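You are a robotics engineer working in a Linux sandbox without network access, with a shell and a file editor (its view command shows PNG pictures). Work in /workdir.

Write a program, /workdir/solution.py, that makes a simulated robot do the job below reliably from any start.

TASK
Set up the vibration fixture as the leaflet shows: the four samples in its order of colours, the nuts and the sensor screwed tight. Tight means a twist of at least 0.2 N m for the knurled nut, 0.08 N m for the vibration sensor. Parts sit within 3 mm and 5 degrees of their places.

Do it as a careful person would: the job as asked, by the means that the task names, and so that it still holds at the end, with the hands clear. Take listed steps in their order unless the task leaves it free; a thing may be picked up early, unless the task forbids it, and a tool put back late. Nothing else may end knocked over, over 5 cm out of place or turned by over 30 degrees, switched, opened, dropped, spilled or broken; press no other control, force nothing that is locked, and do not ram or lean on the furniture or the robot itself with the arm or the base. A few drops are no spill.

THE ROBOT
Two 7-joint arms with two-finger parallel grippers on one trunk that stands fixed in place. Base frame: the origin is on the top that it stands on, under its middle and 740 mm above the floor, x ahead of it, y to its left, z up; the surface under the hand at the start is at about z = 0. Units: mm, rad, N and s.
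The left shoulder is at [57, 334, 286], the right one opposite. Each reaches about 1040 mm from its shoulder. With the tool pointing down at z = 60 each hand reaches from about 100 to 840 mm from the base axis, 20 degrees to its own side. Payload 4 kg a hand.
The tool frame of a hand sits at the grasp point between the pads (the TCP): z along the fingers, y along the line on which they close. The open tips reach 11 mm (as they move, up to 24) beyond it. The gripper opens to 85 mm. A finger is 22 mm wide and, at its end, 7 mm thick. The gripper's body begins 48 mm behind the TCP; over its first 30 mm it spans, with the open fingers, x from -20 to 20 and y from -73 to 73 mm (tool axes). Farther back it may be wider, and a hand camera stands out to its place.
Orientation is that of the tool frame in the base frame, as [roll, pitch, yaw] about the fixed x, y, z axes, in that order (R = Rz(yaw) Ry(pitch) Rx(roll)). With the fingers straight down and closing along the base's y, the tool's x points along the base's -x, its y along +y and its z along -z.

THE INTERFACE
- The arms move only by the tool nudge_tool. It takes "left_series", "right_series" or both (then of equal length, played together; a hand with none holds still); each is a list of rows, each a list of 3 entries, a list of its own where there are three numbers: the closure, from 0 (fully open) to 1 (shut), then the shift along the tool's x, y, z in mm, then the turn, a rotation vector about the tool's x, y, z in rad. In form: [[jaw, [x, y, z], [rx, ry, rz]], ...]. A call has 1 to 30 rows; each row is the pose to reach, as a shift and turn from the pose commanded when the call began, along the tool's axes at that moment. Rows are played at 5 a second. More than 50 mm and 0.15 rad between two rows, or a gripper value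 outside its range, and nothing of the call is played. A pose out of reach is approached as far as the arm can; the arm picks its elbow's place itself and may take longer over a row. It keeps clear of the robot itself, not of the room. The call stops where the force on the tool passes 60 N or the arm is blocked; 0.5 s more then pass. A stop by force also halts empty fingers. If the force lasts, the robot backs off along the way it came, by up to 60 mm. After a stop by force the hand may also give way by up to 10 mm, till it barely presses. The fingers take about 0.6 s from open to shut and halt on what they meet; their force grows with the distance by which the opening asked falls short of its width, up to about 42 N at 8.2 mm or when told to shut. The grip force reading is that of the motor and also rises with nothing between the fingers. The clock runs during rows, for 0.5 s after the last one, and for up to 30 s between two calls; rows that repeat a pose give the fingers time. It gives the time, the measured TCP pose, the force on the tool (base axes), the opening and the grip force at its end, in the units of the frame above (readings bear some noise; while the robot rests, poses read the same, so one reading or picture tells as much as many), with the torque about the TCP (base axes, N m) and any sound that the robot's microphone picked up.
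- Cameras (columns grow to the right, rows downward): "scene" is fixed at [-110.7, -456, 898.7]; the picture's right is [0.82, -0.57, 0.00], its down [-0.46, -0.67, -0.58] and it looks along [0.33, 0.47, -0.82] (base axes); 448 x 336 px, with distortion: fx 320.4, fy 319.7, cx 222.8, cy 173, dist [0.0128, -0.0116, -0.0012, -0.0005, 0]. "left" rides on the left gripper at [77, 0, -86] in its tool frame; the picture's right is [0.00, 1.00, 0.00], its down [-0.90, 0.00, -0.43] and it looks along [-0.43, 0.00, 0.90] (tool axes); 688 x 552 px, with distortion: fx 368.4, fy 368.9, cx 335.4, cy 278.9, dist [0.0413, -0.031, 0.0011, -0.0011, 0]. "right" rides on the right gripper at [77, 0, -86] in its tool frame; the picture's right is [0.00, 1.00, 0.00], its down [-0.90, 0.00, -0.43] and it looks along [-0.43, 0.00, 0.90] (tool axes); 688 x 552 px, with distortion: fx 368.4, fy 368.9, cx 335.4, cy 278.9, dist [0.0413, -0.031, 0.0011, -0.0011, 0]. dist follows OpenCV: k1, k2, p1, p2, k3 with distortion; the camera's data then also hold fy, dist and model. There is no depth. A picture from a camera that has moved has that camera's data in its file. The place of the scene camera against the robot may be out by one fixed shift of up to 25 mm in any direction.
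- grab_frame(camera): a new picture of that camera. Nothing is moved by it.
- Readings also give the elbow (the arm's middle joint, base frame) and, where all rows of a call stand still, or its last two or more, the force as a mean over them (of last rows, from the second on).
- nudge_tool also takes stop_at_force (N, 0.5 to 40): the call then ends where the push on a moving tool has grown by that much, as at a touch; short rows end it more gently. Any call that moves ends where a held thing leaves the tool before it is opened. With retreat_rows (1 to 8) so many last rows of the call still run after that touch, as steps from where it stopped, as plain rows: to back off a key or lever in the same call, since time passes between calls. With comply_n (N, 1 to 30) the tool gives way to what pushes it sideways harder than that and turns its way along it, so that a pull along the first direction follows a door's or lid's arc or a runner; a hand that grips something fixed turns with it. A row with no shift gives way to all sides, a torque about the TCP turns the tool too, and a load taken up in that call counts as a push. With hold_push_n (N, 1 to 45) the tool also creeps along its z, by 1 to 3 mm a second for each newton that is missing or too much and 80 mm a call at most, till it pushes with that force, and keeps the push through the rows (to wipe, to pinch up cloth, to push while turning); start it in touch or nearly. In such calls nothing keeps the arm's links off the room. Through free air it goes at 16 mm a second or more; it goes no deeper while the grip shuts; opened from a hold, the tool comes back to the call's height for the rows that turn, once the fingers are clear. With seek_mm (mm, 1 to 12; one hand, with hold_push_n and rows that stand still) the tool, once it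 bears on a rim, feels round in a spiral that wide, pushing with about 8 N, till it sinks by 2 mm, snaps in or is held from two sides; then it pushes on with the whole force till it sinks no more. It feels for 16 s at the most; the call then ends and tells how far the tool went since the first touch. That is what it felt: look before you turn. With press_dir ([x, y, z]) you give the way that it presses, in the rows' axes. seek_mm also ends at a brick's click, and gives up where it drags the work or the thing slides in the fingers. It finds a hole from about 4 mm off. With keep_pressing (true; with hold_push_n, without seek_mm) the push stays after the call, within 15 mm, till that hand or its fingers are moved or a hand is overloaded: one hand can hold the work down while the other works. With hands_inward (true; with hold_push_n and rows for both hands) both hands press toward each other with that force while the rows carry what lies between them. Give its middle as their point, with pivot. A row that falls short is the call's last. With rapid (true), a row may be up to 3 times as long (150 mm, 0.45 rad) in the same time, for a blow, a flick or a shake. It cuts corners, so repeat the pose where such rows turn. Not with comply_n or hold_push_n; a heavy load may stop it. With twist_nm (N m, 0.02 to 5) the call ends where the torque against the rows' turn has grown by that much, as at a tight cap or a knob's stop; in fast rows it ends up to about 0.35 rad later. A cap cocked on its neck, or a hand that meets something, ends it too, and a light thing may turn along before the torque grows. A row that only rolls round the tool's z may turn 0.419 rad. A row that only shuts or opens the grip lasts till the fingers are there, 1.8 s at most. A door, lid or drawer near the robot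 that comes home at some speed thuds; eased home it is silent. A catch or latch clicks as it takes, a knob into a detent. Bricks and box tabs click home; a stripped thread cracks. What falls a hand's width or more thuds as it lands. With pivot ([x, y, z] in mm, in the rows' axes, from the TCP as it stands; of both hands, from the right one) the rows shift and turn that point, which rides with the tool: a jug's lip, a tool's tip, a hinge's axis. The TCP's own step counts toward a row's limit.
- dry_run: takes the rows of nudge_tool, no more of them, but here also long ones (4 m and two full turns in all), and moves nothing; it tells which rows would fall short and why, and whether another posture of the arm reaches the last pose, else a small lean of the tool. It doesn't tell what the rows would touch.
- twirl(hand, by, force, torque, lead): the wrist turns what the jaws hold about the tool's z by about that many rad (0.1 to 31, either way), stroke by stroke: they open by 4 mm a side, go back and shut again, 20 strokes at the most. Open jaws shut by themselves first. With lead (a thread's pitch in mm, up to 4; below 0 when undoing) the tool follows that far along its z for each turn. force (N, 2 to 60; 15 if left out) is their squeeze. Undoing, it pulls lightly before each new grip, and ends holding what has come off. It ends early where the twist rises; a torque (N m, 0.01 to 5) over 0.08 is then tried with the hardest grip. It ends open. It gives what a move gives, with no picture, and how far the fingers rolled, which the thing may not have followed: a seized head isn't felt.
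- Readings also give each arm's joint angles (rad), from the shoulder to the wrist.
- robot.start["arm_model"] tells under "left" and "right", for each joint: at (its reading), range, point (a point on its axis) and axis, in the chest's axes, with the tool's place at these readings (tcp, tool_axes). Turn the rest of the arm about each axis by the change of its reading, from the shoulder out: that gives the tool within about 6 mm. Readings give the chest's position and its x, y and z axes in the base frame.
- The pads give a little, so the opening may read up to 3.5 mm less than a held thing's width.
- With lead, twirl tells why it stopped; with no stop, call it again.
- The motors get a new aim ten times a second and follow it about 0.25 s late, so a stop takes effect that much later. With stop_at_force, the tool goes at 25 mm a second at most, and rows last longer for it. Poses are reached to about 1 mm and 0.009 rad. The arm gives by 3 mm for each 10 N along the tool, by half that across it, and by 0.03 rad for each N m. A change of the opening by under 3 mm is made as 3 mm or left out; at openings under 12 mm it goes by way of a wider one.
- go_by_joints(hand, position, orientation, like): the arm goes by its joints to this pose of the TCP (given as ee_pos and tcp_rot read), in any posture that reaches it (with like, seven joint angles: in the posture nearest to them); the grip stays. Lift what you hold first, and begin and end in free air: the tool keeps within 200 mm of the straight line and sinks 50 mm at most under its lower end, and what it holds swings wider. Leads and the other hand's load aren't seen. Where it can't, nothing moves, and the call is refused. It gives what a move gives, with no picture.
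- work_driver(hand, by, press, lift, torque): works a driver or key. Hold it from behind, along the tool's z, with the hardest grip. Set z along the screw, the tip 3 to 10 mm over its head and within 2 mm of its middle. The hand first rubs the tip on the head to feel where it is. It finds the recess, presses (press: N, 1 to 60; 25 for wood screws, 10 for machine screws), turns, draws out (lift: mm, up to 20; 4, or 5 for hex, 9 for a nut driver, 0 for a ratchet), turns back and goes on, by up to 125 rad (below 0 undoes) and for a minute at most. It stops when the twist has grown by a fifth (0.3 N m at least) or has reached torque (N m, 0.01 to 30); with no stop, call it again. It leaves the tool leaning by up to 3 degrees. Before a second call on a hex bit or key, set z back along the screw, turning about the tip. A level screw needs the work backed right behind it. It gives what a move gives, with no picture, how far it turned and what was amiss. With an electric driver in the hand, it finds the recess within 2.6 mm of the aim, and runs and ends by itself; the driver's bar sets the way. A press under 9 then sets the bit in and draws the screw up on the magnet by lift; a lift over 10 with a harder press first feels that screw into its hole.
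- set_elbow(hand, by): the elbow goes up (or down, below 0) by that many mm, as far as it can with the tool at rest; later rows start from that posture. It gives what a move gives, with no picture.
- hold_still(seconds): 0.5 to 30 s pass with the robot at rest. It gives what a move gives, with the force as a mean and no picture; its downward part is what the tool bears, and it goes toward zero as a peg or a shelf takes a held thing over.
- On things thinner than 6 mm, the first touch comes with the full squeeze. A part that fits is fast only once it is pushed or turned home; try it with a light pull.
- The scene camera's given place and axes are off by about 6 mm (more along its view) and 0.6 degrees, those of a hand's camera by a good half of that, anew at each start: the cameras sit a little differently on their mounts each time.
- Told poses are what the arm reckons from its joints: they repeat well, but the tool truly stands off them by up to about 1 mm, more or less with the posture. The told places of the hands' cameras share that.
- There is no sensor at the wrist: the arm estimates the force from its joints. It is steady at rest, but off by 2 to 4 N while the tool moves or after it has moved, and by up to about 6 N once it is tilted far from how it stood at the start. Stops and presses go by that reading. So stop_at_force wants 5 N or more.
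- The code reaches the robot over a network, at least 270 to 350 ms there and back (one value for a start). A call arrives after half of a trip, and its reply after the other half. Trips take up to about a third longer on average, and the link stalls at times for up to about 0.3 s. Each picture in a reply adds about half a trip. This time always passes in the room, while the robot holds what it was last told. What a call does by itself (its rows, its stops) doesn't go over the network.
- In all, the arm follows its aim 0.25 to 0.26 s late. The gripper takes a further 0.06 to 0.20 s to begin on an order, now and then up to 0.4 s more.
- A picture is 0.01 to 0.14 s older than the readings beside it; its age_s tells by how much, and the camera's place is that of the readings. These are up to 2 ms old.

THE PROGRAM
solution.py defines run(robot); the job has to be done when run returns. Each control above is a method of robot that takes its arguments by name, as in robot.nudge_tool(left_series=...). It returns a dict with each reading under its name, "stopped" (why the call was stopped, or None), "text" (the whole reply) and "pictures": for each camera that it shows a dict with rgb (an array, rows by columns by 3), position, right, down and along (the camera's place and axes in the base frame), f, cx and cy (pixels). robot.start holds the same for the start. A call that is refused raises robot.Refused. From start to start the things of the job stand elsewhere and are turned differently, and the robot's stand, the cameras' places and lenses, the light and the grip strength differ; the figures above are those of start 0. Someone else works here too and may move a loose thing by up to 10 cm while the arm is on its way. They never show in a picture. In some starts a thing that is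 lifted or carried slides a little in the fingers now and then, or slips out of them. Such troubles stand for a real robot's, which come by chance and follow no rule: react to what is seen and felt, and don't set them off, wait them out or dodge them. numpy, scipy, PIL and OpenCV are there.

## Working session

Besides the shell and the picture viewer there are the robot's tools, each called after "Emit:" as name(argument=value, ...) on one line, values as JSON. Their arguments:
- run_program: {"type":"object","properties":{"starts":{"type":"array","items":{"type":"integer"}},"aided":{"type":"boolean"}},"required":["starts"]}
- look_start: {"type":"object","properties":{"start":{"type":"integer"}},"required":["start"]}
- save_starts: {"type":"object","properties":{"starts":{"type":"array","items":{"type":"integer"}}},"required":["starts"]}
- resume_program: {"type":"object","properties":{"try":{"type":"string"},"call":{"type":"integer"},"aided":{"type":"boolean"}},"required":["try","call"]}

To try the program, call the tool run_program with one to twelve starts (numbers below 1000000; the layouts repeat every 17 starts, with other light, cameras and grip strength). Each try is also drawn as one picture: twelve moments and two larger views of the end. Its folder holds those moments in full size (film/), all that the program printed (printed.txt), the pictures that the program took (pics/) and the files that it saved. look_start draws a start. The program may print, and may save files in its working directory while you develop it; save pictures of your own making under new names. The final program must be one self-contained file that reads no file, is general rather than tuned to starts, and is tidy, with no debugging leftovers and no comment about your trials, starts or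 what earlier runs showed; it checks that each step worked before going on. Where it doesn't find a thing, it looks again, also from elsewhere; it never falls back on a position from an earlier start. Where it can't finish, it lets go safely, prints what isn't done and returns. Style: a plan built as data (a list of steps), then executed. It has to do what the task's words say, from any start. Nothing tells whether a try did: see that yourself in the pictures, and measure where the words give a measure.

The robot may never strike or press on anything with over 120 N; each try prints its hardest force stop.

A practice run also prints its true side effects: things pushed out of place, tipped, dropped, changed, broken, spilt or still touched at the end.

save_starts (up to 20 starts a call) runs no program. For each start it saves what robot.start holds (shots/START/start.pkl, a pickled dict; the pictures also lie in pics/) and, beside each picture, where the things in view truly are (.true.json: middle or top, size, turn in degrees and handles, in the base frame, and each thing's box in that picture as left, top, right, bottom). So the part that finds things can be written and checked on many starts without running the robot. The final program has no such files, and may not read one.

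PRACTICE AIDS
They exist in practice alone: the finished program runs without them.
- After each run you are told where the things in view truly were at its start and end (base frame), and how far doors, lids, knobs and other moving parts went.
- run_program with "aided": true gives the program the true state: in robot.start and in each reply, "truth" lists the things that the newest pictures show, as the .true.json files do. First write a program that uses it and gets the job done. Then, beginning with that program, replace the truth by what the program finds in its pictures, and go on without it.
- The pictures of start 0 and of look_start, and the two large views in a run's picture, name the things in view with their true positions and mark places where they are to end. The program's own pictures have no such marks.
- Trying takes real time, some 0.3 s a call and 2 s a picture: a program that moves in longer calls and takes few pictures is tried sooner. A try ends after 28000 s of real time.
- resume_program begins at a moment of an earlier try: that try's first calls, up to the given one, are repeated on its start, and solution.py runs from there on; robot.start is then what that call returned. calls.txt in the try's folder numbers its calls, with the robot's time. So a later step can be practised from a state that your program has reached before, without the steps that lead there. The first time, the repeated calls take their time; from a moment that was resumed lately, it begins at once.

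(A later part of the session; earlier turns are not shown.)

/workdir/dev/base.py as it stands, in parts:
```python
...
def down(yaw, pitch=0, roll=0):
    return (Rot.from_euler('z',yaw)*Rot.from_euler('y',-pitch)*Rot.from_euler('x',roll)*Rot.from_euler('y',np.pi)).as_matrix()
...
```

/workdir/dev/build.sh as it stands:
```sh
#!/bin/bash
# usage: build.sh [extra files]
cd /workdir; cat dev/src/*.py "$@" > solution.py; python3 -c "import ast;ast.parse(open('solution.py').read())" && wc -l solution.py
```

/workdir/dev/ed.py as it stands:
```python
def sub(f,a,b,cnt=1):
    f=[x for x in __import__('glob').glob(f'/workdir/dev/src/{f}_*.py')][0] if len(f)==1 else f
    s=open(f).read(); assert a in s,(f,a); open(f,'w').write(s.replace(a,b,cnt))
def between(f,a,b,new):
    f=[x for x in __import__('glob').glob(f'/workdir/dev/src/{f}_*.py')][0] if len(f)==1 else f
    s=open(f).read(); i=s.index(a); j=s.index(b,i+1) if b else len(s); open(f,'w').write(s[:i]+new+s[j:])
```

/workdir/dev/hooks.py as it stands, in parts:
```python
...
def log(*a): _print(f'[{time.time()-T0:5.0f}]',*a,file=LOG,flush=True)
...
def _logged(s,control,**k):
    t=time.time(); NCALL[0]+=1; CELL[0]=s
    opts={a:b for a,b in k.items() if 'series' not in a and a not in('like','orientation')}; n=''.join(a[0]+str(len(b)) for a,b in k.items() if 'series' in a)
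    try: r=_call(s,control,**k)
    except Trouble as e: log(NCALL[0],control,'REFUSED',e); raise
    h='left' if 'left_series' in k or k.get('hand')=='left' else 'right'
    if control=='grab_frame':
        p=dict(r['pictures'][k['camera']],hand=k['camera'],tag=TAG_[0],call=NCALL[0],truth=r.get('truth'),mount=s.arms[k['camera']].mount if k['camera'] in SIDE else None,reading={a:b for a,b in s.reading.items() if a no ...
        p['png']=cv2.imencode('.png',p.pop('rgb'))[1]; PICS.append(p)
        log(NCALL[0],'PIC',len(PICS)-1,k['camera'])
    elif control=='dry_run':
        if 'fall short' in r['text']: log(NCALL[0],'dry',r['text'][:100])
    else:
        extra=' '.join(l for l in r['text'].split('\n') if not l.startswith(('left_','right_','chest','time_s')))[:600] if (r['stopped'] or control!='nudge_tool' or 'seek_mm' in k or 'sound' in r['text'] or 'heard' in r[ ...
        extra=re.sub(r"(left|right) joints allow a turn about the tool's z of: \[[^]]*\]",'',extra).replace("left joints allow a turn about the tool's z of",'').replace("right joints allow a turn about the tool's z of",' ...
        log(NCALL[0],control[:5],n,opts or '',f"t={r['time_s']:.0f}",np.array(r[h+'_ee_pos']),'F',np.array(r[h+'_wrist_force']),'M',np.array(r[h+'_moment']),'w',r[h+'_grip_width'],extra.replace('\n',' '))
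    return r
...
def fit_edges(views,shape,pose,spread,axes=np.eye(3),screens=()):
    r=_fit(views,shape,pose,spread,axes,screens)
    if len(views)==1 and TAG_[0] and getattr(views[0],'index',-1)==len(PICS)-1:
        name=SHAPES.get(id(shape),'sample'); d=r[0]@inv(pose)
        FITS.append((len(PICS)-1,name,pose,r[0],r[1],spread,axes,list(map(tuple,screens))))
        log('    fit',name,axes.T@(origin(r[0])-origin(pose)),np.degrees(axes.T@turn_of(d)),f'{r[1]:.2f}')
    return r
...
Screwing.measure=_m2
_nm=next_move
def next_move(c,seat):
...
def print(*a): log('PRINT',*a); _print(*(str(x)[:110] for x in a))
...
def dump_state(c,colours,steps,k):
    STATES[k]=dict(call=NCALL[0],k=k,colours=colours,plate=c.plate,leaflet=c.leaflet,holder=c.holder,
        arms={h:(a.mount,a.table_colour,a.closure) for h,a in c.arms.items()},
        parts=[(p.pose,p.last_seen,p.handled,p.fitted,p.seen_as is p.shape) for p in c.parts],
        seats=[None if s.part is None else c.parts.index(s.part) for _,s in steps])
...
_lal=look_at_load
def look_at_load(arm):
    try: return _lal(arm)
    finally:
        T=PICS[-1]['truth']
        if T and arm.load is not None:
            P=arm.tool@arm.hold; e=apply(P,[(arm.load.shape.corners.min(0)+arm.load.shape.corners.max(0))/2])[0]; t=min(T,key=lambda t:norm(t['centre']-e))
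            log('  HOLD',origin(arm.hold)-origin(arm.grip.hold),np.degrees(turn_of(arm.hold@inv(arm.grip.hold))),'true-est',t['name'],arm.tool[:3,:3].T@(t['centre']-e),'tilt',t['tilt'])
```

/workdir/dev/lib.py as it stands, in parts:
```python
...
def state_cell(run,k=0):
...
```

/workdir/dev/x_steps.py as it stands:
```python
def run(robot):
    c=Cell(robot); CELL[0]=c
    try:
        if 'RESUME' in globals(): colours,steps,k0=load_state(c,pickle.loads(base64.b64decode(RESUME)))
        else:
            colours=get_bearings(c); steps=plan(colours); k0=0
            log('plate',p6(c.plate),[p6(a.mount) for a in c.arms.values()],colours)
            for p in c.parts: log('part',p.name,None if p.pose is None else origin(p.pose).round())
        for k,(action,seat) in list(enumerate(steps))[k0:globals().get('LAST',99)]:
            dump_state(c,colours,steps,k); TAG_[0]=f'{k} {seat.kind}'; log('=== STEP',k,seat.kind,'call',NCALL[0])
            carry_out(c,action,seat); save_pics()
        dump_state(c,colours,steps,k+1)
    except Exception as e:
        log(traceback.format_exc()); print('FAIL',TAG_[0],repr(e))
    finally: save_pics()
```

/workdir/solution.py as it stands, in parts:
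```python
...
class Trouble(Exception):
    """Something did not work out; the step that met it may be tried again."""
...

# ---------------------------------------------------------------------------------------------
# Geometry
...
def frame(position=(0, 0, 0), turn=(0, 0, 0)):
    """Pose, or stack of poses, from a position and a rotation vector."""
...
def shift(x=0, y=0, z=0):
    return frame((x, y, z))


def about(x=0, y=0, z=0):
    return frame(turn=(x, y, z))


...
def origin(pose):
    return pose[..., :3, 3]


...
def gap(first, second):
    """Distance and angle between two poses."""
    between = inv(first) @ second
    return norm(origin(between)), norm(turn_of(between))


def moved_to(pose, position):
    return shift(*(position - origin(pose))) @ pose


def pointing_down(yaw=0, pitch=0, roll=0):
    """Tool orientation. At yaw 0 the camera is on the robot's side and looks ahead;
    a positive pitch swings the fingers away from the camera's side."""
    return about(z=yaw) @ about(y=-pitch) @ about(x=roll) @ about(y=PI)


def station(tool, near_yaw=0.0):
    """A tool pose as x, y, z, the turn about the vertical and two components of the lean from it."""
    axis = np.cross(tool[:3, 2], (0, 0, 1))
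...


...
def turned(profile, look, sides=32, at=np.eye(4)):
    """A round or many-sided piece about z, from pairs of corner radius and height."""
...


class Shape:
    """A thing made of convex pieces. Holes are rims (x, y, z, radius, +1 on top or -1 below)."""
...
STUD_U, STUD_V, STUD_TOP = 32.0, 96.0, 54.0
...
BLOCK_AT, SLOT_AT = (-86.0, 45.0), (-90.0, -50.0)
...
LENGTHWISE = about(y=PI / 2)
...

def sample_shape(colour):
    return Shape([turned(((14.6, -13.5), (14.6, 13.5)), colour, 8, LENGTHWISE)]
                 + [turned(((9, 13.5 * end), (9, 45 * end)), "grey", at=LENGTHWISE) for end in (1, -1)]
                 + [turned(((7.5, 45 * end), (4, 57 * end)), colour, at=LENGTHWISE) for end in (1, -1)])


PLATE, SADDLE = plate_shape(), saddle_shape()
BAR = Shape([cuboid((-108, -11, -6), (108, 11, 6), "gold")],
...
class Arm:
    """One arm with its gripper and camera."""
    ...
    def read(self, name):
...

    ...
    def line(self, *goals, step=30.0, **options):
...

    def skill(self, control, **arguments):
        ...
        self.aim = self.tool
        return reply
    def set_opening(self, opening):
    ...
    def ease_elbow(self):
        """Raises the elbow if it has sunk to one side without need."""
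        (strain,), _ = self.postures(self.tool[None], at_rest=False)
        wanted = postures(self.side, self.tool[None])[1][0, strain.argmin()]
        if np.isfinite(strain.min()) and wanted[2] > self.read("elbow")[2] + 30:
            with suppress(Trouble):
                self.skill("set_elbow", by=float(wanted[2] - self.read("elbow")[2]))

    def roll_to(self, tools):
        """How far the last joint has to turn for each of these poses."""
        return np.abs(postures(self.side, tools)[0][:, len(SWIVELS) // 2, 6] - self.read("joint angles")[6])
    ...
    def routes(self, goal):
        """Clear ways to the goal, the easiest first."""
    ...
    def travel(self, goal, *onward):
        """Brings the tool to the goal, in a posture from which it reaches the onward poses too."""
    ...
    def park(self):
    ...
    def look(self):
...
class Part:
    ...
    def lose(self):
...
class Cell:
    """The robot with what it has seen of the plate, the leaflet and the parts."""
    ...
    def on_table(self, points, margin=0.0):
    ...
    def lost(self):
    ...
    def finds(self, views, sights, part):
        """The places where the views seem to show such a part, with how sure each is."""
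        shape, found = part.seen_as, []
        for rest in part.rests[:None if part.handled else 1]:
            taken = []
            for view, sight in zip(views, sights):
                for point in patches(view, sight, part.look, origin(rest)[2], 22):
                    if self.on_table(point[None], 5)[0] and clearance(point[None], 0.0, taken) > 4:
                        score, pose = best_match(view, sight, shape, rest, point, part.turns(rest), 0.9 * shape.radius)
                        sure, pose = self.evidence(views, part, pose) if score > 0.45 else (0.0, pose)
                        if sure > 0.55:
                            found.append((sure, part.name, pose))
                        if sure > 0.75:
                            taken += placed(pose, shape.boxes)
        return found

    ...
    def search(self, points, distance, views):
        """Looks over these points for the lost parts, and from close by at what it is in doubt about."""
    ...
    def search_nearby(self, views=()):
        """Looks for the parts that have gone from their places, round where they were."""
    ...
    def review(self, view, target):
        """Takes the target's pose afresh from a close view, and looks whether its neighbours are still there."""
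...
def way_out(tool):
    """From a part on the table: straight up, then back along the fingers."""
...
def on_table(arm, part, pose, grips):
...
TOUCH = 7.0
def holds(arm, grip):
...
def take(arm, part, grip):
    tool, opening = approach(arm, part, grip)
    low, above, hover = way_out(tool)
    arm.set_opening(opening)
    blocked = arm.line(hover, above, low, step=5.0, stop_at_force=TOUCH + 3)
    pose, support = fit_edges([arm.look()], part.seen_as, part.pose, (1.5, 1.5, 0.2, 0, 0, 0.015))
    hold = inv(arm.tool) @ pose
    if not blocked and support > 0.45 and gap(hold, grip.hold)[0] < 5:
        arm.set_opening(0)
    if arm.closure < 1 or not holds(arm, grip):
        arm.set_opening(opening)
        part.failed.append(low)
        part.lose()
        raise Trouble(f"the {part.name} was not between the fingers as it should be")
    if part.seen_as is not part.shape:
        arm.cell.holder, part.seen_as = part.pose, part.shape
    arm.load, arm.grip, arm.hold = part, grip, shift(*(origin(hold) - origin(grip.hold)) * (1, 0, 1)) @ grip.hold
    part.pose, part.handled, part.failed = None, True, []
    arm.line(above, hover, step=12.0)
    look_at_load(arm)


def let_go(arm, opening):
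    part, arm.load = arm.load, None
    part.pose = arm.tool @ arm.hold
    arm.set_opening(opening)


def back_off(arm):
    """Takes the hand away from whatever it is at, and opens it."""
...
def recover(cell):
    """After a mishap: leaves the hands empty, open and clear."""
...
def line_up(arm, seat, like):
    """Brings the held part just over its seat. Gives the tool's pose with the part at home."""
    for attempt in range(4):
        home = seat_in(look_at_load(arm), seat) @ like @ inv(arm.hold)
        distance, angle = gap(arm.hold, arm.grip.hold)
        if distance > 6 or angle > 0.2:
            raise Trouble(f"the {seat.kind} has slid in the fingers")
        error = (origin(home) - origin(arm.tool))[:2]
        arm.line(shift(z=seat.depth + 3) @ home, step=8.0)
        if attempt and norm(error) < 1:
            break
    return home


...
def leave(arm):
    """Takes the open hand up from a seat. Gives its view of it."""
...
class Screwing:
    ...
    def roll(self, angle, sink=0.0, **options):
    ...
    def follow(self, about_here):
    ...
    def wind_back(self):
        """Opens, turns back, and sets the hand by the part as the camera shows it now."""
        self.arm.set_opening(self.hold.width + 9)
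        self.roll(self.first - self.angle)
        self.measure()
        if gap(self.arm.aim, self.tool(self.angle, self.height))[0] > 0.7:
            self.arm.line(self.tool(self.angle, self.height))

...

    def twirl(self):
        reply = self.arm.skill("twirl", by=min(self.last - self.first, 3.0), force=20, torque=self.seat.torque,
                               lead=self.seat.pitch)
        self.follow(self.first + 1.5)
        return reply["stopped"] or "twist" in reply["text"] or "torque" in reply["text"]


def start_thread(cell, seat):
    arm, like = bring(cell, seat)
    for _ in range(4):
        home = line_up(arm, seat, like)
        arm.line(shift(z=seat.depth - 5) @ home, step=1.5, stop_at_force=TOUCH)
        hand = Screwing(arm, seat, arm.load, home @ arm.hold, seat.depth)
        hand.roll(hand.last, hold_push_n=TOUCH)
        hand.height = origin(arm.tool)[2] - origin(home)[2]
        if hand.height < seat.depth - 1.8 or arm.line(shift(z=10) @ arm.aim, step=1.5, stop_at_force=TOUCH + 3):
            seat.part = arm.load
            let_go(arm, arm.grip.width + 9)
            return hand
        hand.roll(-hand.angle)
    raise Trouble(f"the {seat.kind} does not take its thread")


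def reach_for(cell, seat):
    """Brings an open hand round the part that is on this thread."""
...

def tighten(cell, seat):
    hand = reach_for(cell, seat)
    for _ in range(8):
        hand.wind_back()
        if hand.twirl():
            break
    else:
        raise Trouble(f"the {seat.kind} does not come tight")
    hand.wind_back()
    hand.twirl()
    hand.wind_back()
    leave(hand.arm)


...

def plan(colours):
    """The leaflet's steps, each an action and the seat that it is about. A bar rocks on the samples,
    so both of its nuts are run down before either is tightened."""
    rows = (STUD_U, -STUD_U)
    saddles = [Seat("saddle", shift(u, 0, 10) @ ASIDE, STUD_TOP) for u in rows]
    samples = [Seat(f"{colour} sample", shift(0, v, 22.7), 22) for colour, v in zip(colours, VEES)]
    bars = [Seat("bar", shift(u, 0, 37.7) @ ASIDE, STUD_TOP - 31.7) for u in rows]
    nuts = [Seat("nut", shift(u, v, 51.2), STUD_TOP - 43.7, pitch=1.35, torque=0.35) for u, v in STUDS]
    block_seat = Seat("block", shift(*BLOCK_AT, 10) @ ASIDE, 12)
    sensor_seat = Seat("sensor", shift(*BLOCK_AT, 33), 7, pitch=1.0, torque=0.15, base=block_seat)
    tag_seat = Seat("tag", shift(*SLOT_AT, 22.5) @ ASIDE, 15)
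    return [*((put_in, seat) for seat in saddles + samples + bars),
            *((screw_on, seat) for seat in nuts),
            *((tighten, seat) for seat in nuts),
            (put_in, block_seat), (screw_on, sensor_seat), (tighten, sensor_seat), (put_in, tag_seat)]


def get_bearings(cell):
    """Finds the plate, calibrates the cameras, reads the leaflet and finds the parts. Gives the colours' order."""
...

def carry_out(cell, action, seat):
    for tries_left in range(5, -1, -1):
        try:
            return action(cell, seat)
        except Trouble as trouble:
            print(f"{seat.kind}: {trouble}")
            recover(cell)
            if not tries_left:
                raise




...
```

```bash
cd /workdir; cat > dev/t.py <<'E'
exec(open('dev/ed.py').read())
between('c','def sample_shape','PLATE, SADDLE =','''def sample_shape(colour):
    return Shape([turned(((14.6, -13), (14.6, 13)), colour, 8, LENGTHWISE)]
                 + [turned(((9, 13 * end), (9, 44.3 * end)), "grey", at=LENGTHWISE) for end in (1, -1)]
                 + [turned(((7.9, 44.3 * end), (4.2, 56.5 * end)), colour, at=LENGTHWISE) for end in (1, -1)])


''')
between('h','def look_at_load','def let_go','''def look_at_load(arm):
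    """Finds how the held part sits in the fingers now, and gives the view. One picture tells the distance poorly,
    so the part is taken either to have kept its height or to have slid straight down."""
    if not holds(arm, arm.grip):
        raise Trouble(f"the {arm.load.name} does not sit in the fingers")
    view = arm.look()
    axes, known = about(z=station(view.tool)[3])[:3, :3], view.tool @ arm.hold
    fitted = partial(fit_edges, [view], arm.load.shape, axes=axes)
    pose, support = fitted(known, (1.0, 0.5, 0.1, 0.004, 0.02, 0.008))
    slips = [(0, 0), *itertools.product((4, 9), (0, -0.1, 0.1))][:None if support < 0.65 else 1]
    slid, slid_support = max((fitted(moved_to(frame(turn=pitch * axes[:, 1]) @ known, origin(known) - (0, 0, drop)),
                                     (0.2, 0.5, 2.5, 0.004, 0.04, 0.008)) for drop, pitch in slips),
                             key=lambda one: one[1])
    if origin(slid)[2] < origin(known)[2] - 1.5 and slid_support > support - 0.04:
        pose, support = fitted(slid, (1.0, 0.5, 0.1, 0.004, 0.02, 0.008))
    if support < 0.4:
        raise Trouble(f"the {arm.load.name} can't be made out in the fingers")
    arm.hold = inv(view.tool) @ pose
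    return view


def approach(arm, part, grip):
    """Brings the hand over the part and makes sure of its pose. Gives the grip's pose and the opening for it."""
    cell = arm.cell
    for _ in range(3):
        reach = on_table(arm, part, part.pose, [grip]).get(grip)
        if reach is None:
            raise Trouble(f"the {part.name} can't be taken as planned")
        low, above, hover = way_out(part.pose @ reach.like @ inv(grip.hold))
        try:
            arm.travel(hover, above, low)
        except NoWay:
            part.failed.append(low)
            raise
        view, known = arm.look(), cell.lost()
        cell.review(view, part)
        if cell.lost() != known:
            cell.search_nearby([view])
        if part.pose is None:
            break
        tool = min(part.pose @ part.likes @ inv(grip.hold), key=lambda tool: gap(tool, low)[1])
        if gap(tool, low)[0] > 15:
            break
        if gap(tool, low)[1] < 0.3 and gap(arm.tool, hover)[0] < 5:
            return tool, reach.opening
    raise Trouble(f"the {part.name} is no longer where it was")


def take(arm, part, grip):
    tool, opening = approach(arm, part, grip)
    low, above, hover = way_out(tool)
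    arm.set_opening(opening)
    blocked = arm.line(hover, above, low, step=5.0, stop_at_force=TOUCH + 3)
    view = arm.look()
    pose, support = fit_edges([view], part.seen_as, part.pose, (1.5, 1.5, 0.2, 0, 0, 0.015))
    turn = min(part.likes, key=lambda like: gap(pose @ like, tool @ grip.hold)[1])
    hold = inv(view.tool) @ pose @ turn
    if not blocked and support > 0.45 and gap(hold, grip.hold)[0] < 5:
        arm.set_opening(0)
    if arm.closure < 1 or not holds(arm, grip):
        arm.set_opening(opening)
        part.failed.append(low)
        part.lose()
        raise Trouble(f"the {part.name} was not between the fingers as it should be")
    if part.seen_as is not part.shape:
        arm.cell.holder, part.seen_as = part.pose, part.shape
    arm.load, arm.grip, arm.hold = part, grip, shift(*(origin(hold) - origin(grip.hold)) * (1, 0, 1)) @ grip.hold
    part.pose, part.handled, part.failed = None, True, []
    arm.line(above, hover, step=12.0)
    look_at_load(arm)


''')
sub('h','''    turn = min(part.likes, key=lambda like: gap(pose @ like, tool @ grip.hold)[1])
    hold = inv(view.tool) @ pose @ turn
    if not blocked and support > 0.45 and gap(hold, grip.hold)[0] < 5:
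''','''    offset = origin(inv(view.tool) @ pose) - origin(grip.hold)
    if not blocked and support > 0.45 and norm(offset) < 5:
''')
sub('h','shift(*(origin(hold) - origin(grip.hold)) * (1, 0, 1)) @ grip.hold','shift(*offset * (1, 0, 1)) @ grip.hold')
sub('h','''    look_at_load(arm)
    low, above, hover = way_out(pose @ reach.like @ inv(arm.hold))
    arm.line(hover, above, step=15.0)
    arm.line(shift(z=-2) @ low, step=5.0, stop_at_force=TOUCH)
''','''    with suppress(Trouble):
        look_at_load(arm)
    low, above, hover = way_out(pose @ reach.like @ inv(arm.hold))
    arm.line(hover, above, shift(z=-2) @ low, step=5.0, stop_at_force=TOUCH)
''')
sub('g','''        if sure > 0.55:
            target.pose = pose
''','''        if sure > (0.55 if norm(origin(pose) - origin(target.pose)) < 5 else 0.7):
            target.pose = pose
''')
sub('i','error = (origin(home) - origin(arm.tool))[:2]','error = (origin(home) - origin(arm.aim))[:2]')
sub('i','''        self.arm.set_opening(self.hold.width + 9)
        self.roll(self.first - self.angle)
''','''        self.arm.set_opening(self.hold.width + 9)
        self.roll(self.first - self.angle)
        self.arm.ease_elbow()
''')
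between('i','    def twirl(self)','def start_thread','''    def twist(self):
        """Turns on up to the seat's torque. Tells whether the part stood that torque with next to no turn."""
        reply = self.arm.skill("twirl", by=min(self.last - self.first, 3.0), force=20, torque=self.seat.torque,
                               lead=self.seat.pitch)
        self.follow(self.first + 1.5)
        return "torque asked" in reply["text"] and abs(reply["fingers rolled"]) < 0.2


''')
between('i','def tighten(','# ------','''def tighten(cell, seat):
    hand, tight = reach_for(cell, seat), False
    for _ in range(10):
        hand.wind_back()
        if tight and hand.height < 1.5:
            return leave(hand.arm)
        tight = hand.twist()
    raise Trouble(f"the {seat.kind} does not come tight on its seat")


''')
sub('i','pitch=1.35','pitch=1.25'); sub('i','pitch=1.0,','pitch=0.8,')
sub('i','shift(u, v, 51.2), STUD_TOP - 43.7','shift(u, v, 51.0), STUD_TOP - 43.5'); sub('i','shift(*BLOCK_AT, 33), 7','shift(*BLOCK_AT, 32.6), 7.4')
between('i','def carry_out(',None,'''def persist(cell, action, *arguments):
    """Does something, clearing up and starting it anew after each mishap."""
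    for attempt in range(TRIES):
        try:
            if attempt:
                recover(cell)
            return action(cell, *arguments)
        except Trouble as trouble:
            print(f"Mishap: {trouble}")
    raise Trouble(f"{TRIES} tries have failed")


def stand_clear(cell):
    """Lets go of whatever is held and takes the hands away."""
    with suppress(Trouble):
        recover(cell)
    for arm in cell.arms.values():
        with suppress(Trouble):
            if arm.load is not None:
                arm.line(shift(z=-origin(arm.aim)[2]) @ arm.aim, step=5.0, stop_at_force=TOUCH)
                let_go(arm, arm.opening + 8)
                back_off(arm)
            arm.park()


def run(robot):
    cell, steps = Cell(robot), None
    try:
        steps = plan(persist(cell, get_bearings))
        while steps:
            persist(cell, *steps[0])
            steps.pop(0)
        print("The fixture is set up.")
    except Trouble as trouble:
        left = "everything" if steps is None else ", ".join(f"{action.__name__} {seat.kind}" for action, seat in steps)
        print(f"Given up, as {trouble}. Not done: {left}.")
    stand_clear(cell)
''')
sub('i','def plan(colours)','TRIES = 8\n\n\ndef plan(colours)')
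sub('dev/x_steps.py','carry_out(c,action,seat)','persist(c,action,seat)')
sub('dev/x_steps.py','colours=get_bearings(c); steps=plan(colours)','colours=persist(c,get_bearings); steps=plan(colours)')
sub('dev/x_steps.py','''        dump_state(c,colours,steps,k+1)
''','''        dump_state(c,colours,steps,k+1); print('ALL DONE'); log('=== END')
        if globals().get('EXTRA'):
            for a,s in steps:
                if a is tighten: persist(c,a,s)
        stand_clear(c)
''')
sub('dev/x_steps.py','def run(robot):','EXTRA=1\ndef run(robot):')
sub('dev/hooks.py','''_nm=next_move''','''_ev=Cell.evidence
def _ev2(c,views,part,pose):
    r=_ev(c,views,part,pose)
    if len(views)==1 and TAG_[0] and views[0].index==len(PICS)-1 and part.pose is not None: log(f'    sure {part.name} {r[0]:.2f} moved {norm(origin(r[1])-origin(part.pose)):.1f}')
    return r
Cell.evidence=_ev2
_sa=Arm.start_afresh
def _sa2(s): log('> AFRESH',s.side,s.read('joint angles')); _sa(s); log('< afresh',s.read('joint angles'))
Arm.start_afresh=_sa2
_nm=next_move''')
sub('dev/hooks.py',"'w',r[h+'_grip_width'],","'w',r[h+'_grip_width'],'q',r[h+'_joint angles'] if n and int(n[1:])>6 or not n else '',")
sub('dev/hooks.py',"    h='left' if","    if control=='twirl' and 'fingers rolled' not in r: log('KEYS',list(r)); r['fingers rolled']=float(re.search(r'rolled: (-?[\\d.]+)',r['text'])[1])\n    h='left' if")
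sub('dev/hooks.py',"P=arm.tool@arm.hold;","P=arm.aim@arm.hold;")
E
python3 dev/t.py; cp -r dev/src dev/src_013b; dev/build.sh dev/hooks.py dev/x_steps.py; python3 -m pyflakes solution.py 2>/dev/null | head; cat dev/ev_plan.py; cat > dev/t.py <<'E'
exec(open('dev/lib.py').read())
c=state_cell('013_start4',0); a=c.arms['right']
print(a.tool, a.flipped)
for goal in (shift(320,83,215)@pointing_down(0.3), shift(300,-200,95)@pointing_down(-0.3)):
    t=time.time(); R=next(a.routes(goal)); print(time.time()-t,len(R),origin(R)[::3].round().tolist())
E
python3 dev/t.py
```

```text
2099 solution.py
exec(open('dev/lib.py').read())
for k in sys.argv[1:]:
    if k.isdigit(): c=truth_cell(int(k))
    else: c=state_cell(k)
    out=[]; t0=time.time()
    for act,seat in plan(['red','blue','white','green']):
        if act is tighten: continue
        if not any(p.name==seat.kind and not p.fitted and p.pose is not None for p in c.parts): out.append(seat.kind[:4]+'?'); continue
        s=seat.kind[:4]
        try:
            for _ in range(4):
                t=time.time(); p,m=next_move(c,seat); s+=f':{m.arm.side[0]}{p.grips.index(m.grip)}={m.cost:.0f}'+(f'({time.time()-t:.0f}s)' if time.time()-t>3 else '')
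                if m.stop is None: break
                p.pose=m.stop; p.handled=True
            if ':' in s[5:] or m.cost>5: out.append(s)
        except Trouble as e:
            p=next(p for p in c.parts if p.name==seat.kind and not p.fitted and p.pose is not None); out.append(s+f' FAIL{origin(p.pose).round()}')
        p.pose=c.plate@seat.pose; p.fitted=True; seat.part=p
    print(k,' '.join(out),f'{time.time()-t0:.0f}s',flush=True)
[[   0.42    0.91   -0.    291.5 ]
 [   0.91   -0.42   -0.01 -718.3 ]
 [  -0.01   -0.     -1.    411.7 ]
 [   0.      0.      0.      1.  ]] False
0.054936885833740234 28 [[292.0, -718.0, 412.0], [359.0, -612.0, 412.0], [427.0, -506.0, 412.0], [495.0, -401.0, 412.0], [520.0, -292.0, 412.0], [460.0, -180.0, 412.0], [400.0, -67.0, 412.0], [340.0, 45.0, 412.0], [320.0, 83.0, 333.0], [320.0, 83.0, 215.0]]
0.061004638671875 28 [[292.0, -718.0, 412.0], [359.0, -612.0, 412.0], [427.0, -506.0, 412.0], [495.0, -401.0, 412.0], [510.0, -314.0, 412.0], [420.0, -265.0, 412.0], [330.0, -216.0, 412.0], [300.0, -200.0, 333.0], [300.0, -200.0, 214.0], [300.0, -200.0, 95.0]]
```

Emit:
run_program(starts=[2,3,8,15,16,4,7,12,6,9,14,10], aided=true)

```text
start 2: the simulator could not run this start; take another

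start 3: the program did not end by itself; ended at 184 s after 87 calls; force stops 0; side effects: none; picture: runs/014_start3/film.png
truly, at the start (base frame, mm): vee saddle middle [197.0, 234.0, 10.0], turned 11.0 degrees; clamp bar middle [241.0, 361.0, 6.0], turned -8.0 degrees; vee saddle middle [394.0, 171.0, 10.0], turned -80.0 degrees; clamp bar middle [409.0, 475.0, 6.0], turned 153.0 degrees; red mated pair middle [189.0, -363.0, 13.0], turned 72.0 degrees; blue mated pair middle [147.0, 44.0, 13.0], turned 46.0 degrees; white mated pair middle [24.0, -171.0, 13.0], turned 62.0 degrees; green mated pair middle [174.0, -176.0, 13.0], turned 170.0 degrees; sensor block middle [436.0, -205.0, 14.0], turned 31.0 degrees; lot tag middle [379.0, -353.0, 31.0], turned -82.0 degrees; knurled nut middle [424.0, -65.0, 8.0], turned 10.0 degrees; knurled nut middle [326.0, -151.0, 8.0], turned 20.0 degrees; knurled nut middle [366.0, -211.0, 8.0], turned -106.0 degrees; knurled nut middle [332.0, -282.0, 8.0], turned 18.0 degrees; vibration sensor middle [321.0, -85.0, 9.0], turned 30.0 degrees; leaflet middle [577.0, 117.0, 133.0], turned -90.0 degrees
truly, at the end (base frame, mm): vee saddle middle [197.0, 234.0, 10.0], turned 11.0 degrees; clamp bar middle [241.0, 361.0, 6.0], turned -8.0 degrees; vee saddle middle [394.0, 171.0, 10.0], turned -80.0 degrees; clamp bar middle [409.0, 475.0, 6.0], turned 153.0 degrees; red mated pair middle [189.0, -363.0, 13.0], turned 72.0 degrees; blue mated pair middle [147.0, 44.0, 13.0], turned 46.0 degrees; white mated pair middle [24.0, -171.0, 13.0], turned 62.0 degrees; green mated pair middle [174.0, -176.0, 13.0], turned 170.0 degrees; sensor block middle [436.0, -205.0, 14.0], turned 31.0 degrees; lot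 tag middle [379.0, -353.0, 31.0], turned -82.0 degrees; knurled nut middle [424.0, -65.0, 8.0], turned 10.0 degrees; knurled nut middle [326.0, -151.0, 8.0], turned 20.0 degrees; knurled nut middle [332.0, -282.0, 8.0], turned 18.0 degrees; vibration sensor middle [321.0, -85.0, 9.0], turned 30.0 degrees

start 8: the simulator could not run this start; take another

start 15: the simulator could not run this start; take another

start 16: the simulator could not run this start; take another

start 4: the program ran to its end; ended at 3767 s after 1495 calls; force stops 0; side effects: none; picture: runs/014_start4/film.png
truly, at the start (base frame, mm): vee saddle middle [417.0, 59.0, 10.0], turned 79.0 degrees; clamp bar middle [250.0, 352.0, 6.0], turned 7.0 degrees; vee saddle middle [297.0, 284.0, 10.0], turned 0.0 degrees; clamp bar middle [209.0, 484.0, 6.0], turned -43.0 degrees; red mated pair middle [552.0, -300.0, 13.0], turned -30.0 degrees; blue mated pair middle [23.0, -165.0, 13.0], turned 162.0 degrees; white mated pair middle [449.0, -182.0, 13.0], turned 11.0 degrees; green mated pair middle [258.0, -208.0, 13.0], turned 90.0 degrees; sensor block middle [194.0, -291.0, 14.0], turned -64.0 degrees; lot tag middle [367.0, -281.0, 31.0], turned -61.0 degrees; knurled nut middle [124.0, -105.0, 8.0], turned 58.0 degrees; knurled nut middle [253.0, -290.0, 8.0], turned -53.0 degrees; knurled nut middle [330.0, -374.0, 8.0], turned -165.0 degrees; knurled nut middle [154.0, -11.0, 8.0], turned -4.0 degrees; vibration sensor middle [322.0, -93.0, 9.0], turned 75.0 degrees; leaflet middle [578.0, 182.0, 133.0], turned -88.0 degrees
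truly, at the end (base frame, mm): vee saddle middle [332.0, 51.0, 28.0], turned 90.0 degrees; clamp bar middle [331.0, 50.0, 55.0], turned -90.0 degrees; vee saddle middle [268.0, 51.0, 28.0], turned 90.0 degrees; clamp bar middle [268.0, 50.0, 55.0], turned -90.0 degrees; red mated pair middle [301.0, 114.0, 40.0], turned 90.0 degrees; blue mated pair middle [299.0, 72.0, 40.0], turned -90.0 degrees; white mated pair middle [300.0, 30.0, 40.0], turned 90.0 degrees; green mated pair middle [300.0, -12.0, 40.0], turned 90.0 degrees; sensor block middle [214.0, 95.0, 32.0], turned 90.0 degrees; lot tag middle [210.0, 0.0, 41.0], turned -91.0 degrees; knurled nut middle [268.0, -46.0, 69.0], turned 73.0 degrees; knurled nut middle [268.0, 146.0, 69.0], turned -168.0 degrees; knurled nut middle [332.0, -46.0, 69.0], turned -120.0 degrees; knurled nut middle [332.0, 146.0, 69.0], turned -138.0 degrees; vibration sensor middle [214.0, 95.0, 55.0], turned 180.0 degrees
Mishap: the bar was not between the fingers as it should be
Mishap: the sensor was not between the fingers as it should be
Mishap: the sensor was not between the fingers as it should be
Mishap: the sensor was not between the fingers as it should be
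Mishap: the left arm stopped in row 6 (left hand): the held thing left the tool; the commanded pose is now the
Mishap: no tag is to be found
ALL DONE
Mishap: the nut does not come tight on its seat
Mishap: the nut does not come tight on its seat

start 7: the simulator could not run this start; take another

start 12: the program ran to its end; ended at 1452 s after 634 calls; force stops 0; side effects: none; picture: runs/014_start12/film.png
truly, at the start (base frame, mm): vee saddle middle [340.0, 263.0, 10.0], turned 13.0 degrees; clamp bar middle [269.0, 337.0, 6.0], turned 0.0 degrees; vee saddle middle [317.0, 508.0, 10.0], turned -17.0 degrees; clamp bar middle [336.0, 400.0, 6.0], turned -1.0 degrees; red mated pair middle [539.0, -157.0, 13.0], turned 72.0 degrees; blue mated pair middle [88.0, 60.0, 13.0], turned -3.0 degrees; white mated pair middle [414.0, -66.0, 13.0], turned 168.0 degrees; green mated pair middle [275.0, -244.0, 13.0], turned -9.0 degrees; sensor block middle [316.0, -135.0, 14.0], turned -149.0 degrees; lot tag middle [416.0, -322.0, 31.0], turned -84.0 degrees; knurled nut middle [164.0, -207.0, 8.0], turned -37.0 degrees; knurled nut middle [137.0, 20.0, 8.0], turned 25.0 degrees; knurled nut middle [216.0, -213.0, 8.0], turned -104.0 degrees; knurled nut middle [341.0, -290.0, 8.0], turned 14.0 degrees; vibration sensor middle [203.0, -374.0, 9.0], turned 153.0 degrees; leaflet middle [582.0, 202.0, 133.0], turned -87.0 degrees
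truly, at the end (base frame, mm): vee saddle middle [268.0, 51.0, 28.0], turned 90.0 degrees; clamp bar middle [268.0, 50.0, 56.0], turned -90.0 degrees; vee saddle middle [332.0, 51.0, 28.0], turned -90.0 degrees; clamp bar middle [333.0, 50.0, 56.0], turned -90.0 degrees; red mated pair middle [301.0, 114.0, 41.0], turned -90.0 degrees; blue mated pair middle [299.0, 72.0, 41.0], turned -90.0 degrees; lot tag middle [416.0, -322.0, 31.0], turned -84.0 degrees; knurled nut middle [332.0, 146.0, 69.0], turned 163.0 degrees; knurled nut middle [268.0, 146.0, 69.0], turned 162.0 degrees; knurled nut middle [265.0, -222.0, 11.0], turned -22.0 degrees; vibration sensor middle [203.0, -374.0, 9.0], turned 153.0 degrees; leaflet middle [582.0, 202.0, 133.0], turned -87.0 degrees
Mishap: the right arm stopped in row 6 (right hand): the held thing left the tool; the commanded pose is now t
Mishap: the bar is no longer where it was
Mishap: the left arm stopped in row 5 (left hand): the held thing left the tool; the commanded pose is now the
Mishap: the left arm stopped in row 7 (left hand): the held thing left the tool; the commanded pose is now the
Mishap: no hand can get at the nut
Mishap: no hand can get at the nut
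Mishap: no hand can get at the nut
Mishap: no hand can get at the nut
Mishap: no hand can get at the nut
Mishap: no hand can get at the nut
Mishap: no hand can get at the nut
Mishap: no hand can get at the nut
FAIL 11 nut Trouble('8 tries have failed')

start 6: the program ran to its end; ended at 2232 s after 930 calls; force stops 0; side effects: wv tag is still touched; picture: runs/014_start6/film.png
truly, at the start (base frame, mm): vee saddle middle [671.0, 289.0, 10.0], turned -32.0 degrees; clamp bar middle [488.0, 300.0, 6.0], turned -25.0 degrees; vee saddle middle [396.0, 267.0, 10.0], turned -51.0 degrees; clamp bar middle [708.0, 405.0, 6.0], turned -57.0 degrees; red mated pair middle [-71.0, -182.0, 13.0], turned 32.0 degrees; blue mated pair middle [151.0, 235.0, 13.0], turned -131.0 degrees; white mated pair middle [109.0, -65.0, 13.0], turned 172.0 degrees; green mated pair middle [-53.0, 120.0, 13.0], turned 116.0 degrees; sensor block middle [353.0, 6.0, 14.0], turned 28.0 degrees; lot tag middle [123.0, -222.0, 31.0], turned -154.0 degrees; knurled nut middle [106.0, 104.0, 8.0], turned 130.0 degrees; knurled nut middle [20.0, 239.0, 8.0], turned -173.0 degrees; knurled nut middle [280.0, -159.0, 8.0], turned 133.0 degrees; vibration sensor middle [48.0, -137.0, 9.0], turned -30.0 degrees; leaflet middle [527.0, -46.0, 133.0], turned -128.0 degrees
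truly, at the end (base frame, mm): vee saddle middle [296.0, 129.0, 28.0], turned -135.0 degrees; clamp bar middle [296.0, 129.0, 55.0], turned -135.0 degrees; vee saddle middle [341.0, 84.0, 28.0], turned -135.0 degrees; clamp bar middle [341.0, 84.0, 55.0], turned -135.0 degrees; red mated pair middle [362.0, 152.0, 40.0], turned -135.0 degrees; blue mated pair middle [333.0, 122.0, 40.0], turned -135.0 degrees; white mated pair middle [304.0, 92.0, 40.0], turned -135.0 degrees; green mated pair middle [274.0, 62.0, 40.0], turned 45.0 degrees; sensor block middle [289.0, 199.0, 32.0], turned 47.0 degrees; lot tag middle [217.0, 131.0, 101.0], turned 45.0 degrees; knurled nut middle [273.0, 16.0, 69.0], turned 85.0 degrees; knurled nut middle [228.0, 61.0, 69.0], turned 83.0 degrees; knurled nut middle [363.0, 197.0, 69.0], turned 121.0 degrees; vibration sensor middle [289.0, 199.0, 55.0], turned 16.0 degrees; leaflet middle [527.0, -46.0, 133.0], turned -128.0 degrees; tag holder middle [123.0, -222.0, 12.0], turned -154.0 degrees
Mishap: the saddle was not between the fingers as it should be
Mishap: the tag has slid in the fingers
Mishap: there is no place to put the tag down
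Mishap: there is no place to put the tag down
Mishap: there is no place to put the tag down
Mishap: there is no place to put the tag down
Mishap: there is no place to put the tag down
Mishap: there is no place to put the tag down
Mishap: there is no place to put the tag down
FAIL 19 tag Trouble('8 tries have failed')

start 9: the program ran to its end; ended at 3060 s after 1171 calls; force stops 0; side effects: wv tag is still touched; picture: runs/014_start9/film.png
truly, at the start (base frame, mm): vee saddle middle [297.0, 217.0, 10.0], turned -8.0 degrees; clamp bar middle [240.0, 355.0, 6.0], turned -4.0 degrees; vee saddle middle [314.0, 296.0, 10.0], turned -3.0 degrees; clamp bar middle [352.0, 498.0, 6.0], turned -79.0 degrees; red mated pair middle [107.0, -187.0, 13.0], turned 119.0 degrees; blue mated pair middle [25.0, -256.0, 13.0], turned -90.0 degrees; white mated pair middle [199.0, -365.0, 13.0], turned -67.0 degrees; green mated pair middle [538.0, -132.0, 13.0], turned 73.0 degrees; sensor block middle [261.0, -261.0, 14.0], turned -129.0 degrees; lot tag middle [398.0, -342.0, 31.0], turned -89.0 degrees; knurled nut middle [494.0, -218.0, 8.0], turned -81.0 degrees; knurled nut middle [334.0, -271.0, 8.0], turned 124.0 degrees; knurled nut middle [275.0, -141.0, 8.0], turned 79.0 degrees; vibration sensor middle [151.0, 25.0, 9.0], turned -108.0 degrees; leaflet middle [547.0, 138.0, 133.0], turned -88.0 degrees; tag holder middle [398.0, -342.0, 12.0], turned -89.0 degrees
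truly, at the end (base frame, mm): vee saddle middle [332.0, 51.0, 28.0], turned -90.0 degrees; clamp bar middle [267.0, 50.0, 55.0], turned -90.0 degrees; vee saddle middle [268.0, 51.0, 28.0], turned 90.0 degrees; clamp bar middle [331.0, 50.0, 55.0], turned -90.0 degrees; red mated pair middle [299.0, 114.0, 40.0], turned 90.0 degrees; blue mated pair middle [299.0, 72.0, 40.0], turned -90.0 degrees; white mated pair middle [299.0, 30.0, 40.0], turned -90.0 degrees; green mated pair middle [300.0, -12.0, 40.0], turned 90.0 degrees; sensor block middle [214.0, 95.0, 32.0], turned -88.0 degrees; lot tag middle [209.0, 2.0, 104.0], turned -90.0 degrees; knurled nut middle [268.0, 146.0, 69.0], turned -153.0 degrees; knurled nut middle [332.0, 146.0, 69.0], turned 57.0 degrees; knurled nut middle [268.0, -46.0, 69.0], turned 7.0 degrees; knurled nut middle [332.0, -46.0, 69.0], turned 60.0 degrees; vibration sensor middle [214.0, 95.0, 55.0], turned 62.0 degrees; leaflet middle [547.0, 138.0, 133.0], turned -88.0 degrees
Mishap: the nut does not come tight on its seat
Mishap: the nut does not come tight on its seat
Mishap: the nut does not come tight on its seat
Mishap: the nut does not come tight on its seat
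Mishap: the tag does not go home
Mishap: there is no place to put the tag down
Mishap: there is no place to put the tag down
Mishap: there is no place to put the tag down
Mishap: there is no place to put the tag down
Mishap: there is no place to put the tag down
Mishap: there is no place to put the tag down
Mishap: there is no place to put the tag down
FAIL 19 tag Trouble('8 tries have failed')

start 14: the simulator could not run this start; take another

start 10: the simulator could not run this start; take another
```

```bash
cd /workdir; ls runs | grep 014; ls runs/014_start3 runs/014_start2 2>&1; tail -5 runs/014_start3/log.txt | cut -c1-200; cat runs/014_start3/printed.txt | tail; free -g; for r in 4 6 9 12; do tail -1 runs/014_start$r/log.txt | cut -c1-100; grep -c AFRESH runs/014_start$r/log.txt;  done; grep -h KEYS runs/014*/log.txt | head -1
```

```text
014_start10
014_start12
014_start14
014_start15
014_start16
014_start2
014_start3
014_start4
014_start6
014_start7
014_start8
014_start9
runs/014_start2:
log.txt
pics
printed.txt
solution.py

runs/014_start3:
calls.txt
film
film.png
log.txt
pics
printed.txt
solution.py
[  131] 82 PIC 18 left
[  134] 84 nudge l22  t=177 [480.2 348.  319.1] F [-0.6  0.7  0.1] M [-0.01 -0.1   0.11] w 85.1 q [-0.017, 0.407, 0.278, 1.354, -0.297, 1.611, 0.37] 
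[  137] 85 nudge l19  t=181 [-28.7 506.5 263.9] F [ 1.3 -0.5 -0.1] M [0.08 0.14 0.02] w 85.1 q [-1.005, 0.363, 1.079, 1.943, -0.01, 1.546, 0.574] 
[  138] 86 set_e  {'hand': 'left', 'by': 22.545114552092514} t=183 [-28.4 506.8 264.2] F [0.9 0.1 0.2] M [0.13 0.14 0.05] w 85.1 q [-1.117, 0.309, 0.901, 1.941, 0.026, 1.545, 0.483] 
[  139] 87 PIC 19 left
               total        used        free      shared  buff/cache   available
Mem:               3           0           3           0           0           3
Swap:              0           0           0
[ 4671] 1495 nudge l7  t=3767 [289.7 718.8 411.2] F [-1.  -0.3  0. ] M [-0.14  0.05 -0.01] w 85.2 q 
2
[ 2934] PRINT FAIL 19 tag Trouble('8 tries have failed')
1
[ 4223] PRINT FAIL 19 tag Trouble('8 tries have failed')
0
[ 2145] PRINT FAIL 11 nut Trouble('8 tries have failed')
1
```

```bash
cd /workdir; for r in 2 7 8 10 14 15 16; do echo $r $(wc -l < runs/014_start$r/log.txt) $(tail -1 runs/014_start$r/log.txt | cut -c1-120) $(cat runs/014_start$r/printed.txt | tail -2); done; ls runs/014_start4/pics | wc -l; du -sh runs; df -h /workdir | tail -1; cat /sys/fs/cgroup/memory.max /sys/fs/cgroup/memory.events 2>/dev/null; nproc
```

```text
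2 66 [ 145] 93 PIC 19 left
7 59 [ 158] < afresh [ 0.23 0.27 -0.01 1.15 0.01 1.73 1.2 ]
8 54 [ 141] 74 nudge l1 t=167 [291.2 720.7 411.1] F [ 0.7 -1.1 0.3] M [ 0.32 -0.06 -0.1 ] w 85.2 q
10 62 [ 134] 87 PIC 20 left
14 58 [ 130] 82 PIC 19 left
15 65 [ 134] 92 PIC 21 left
16 68 [ 212] 95 PIC 21 right
646
2.7G	runs
/dev/vda        252G  4.2G   78G   6% /
2
```

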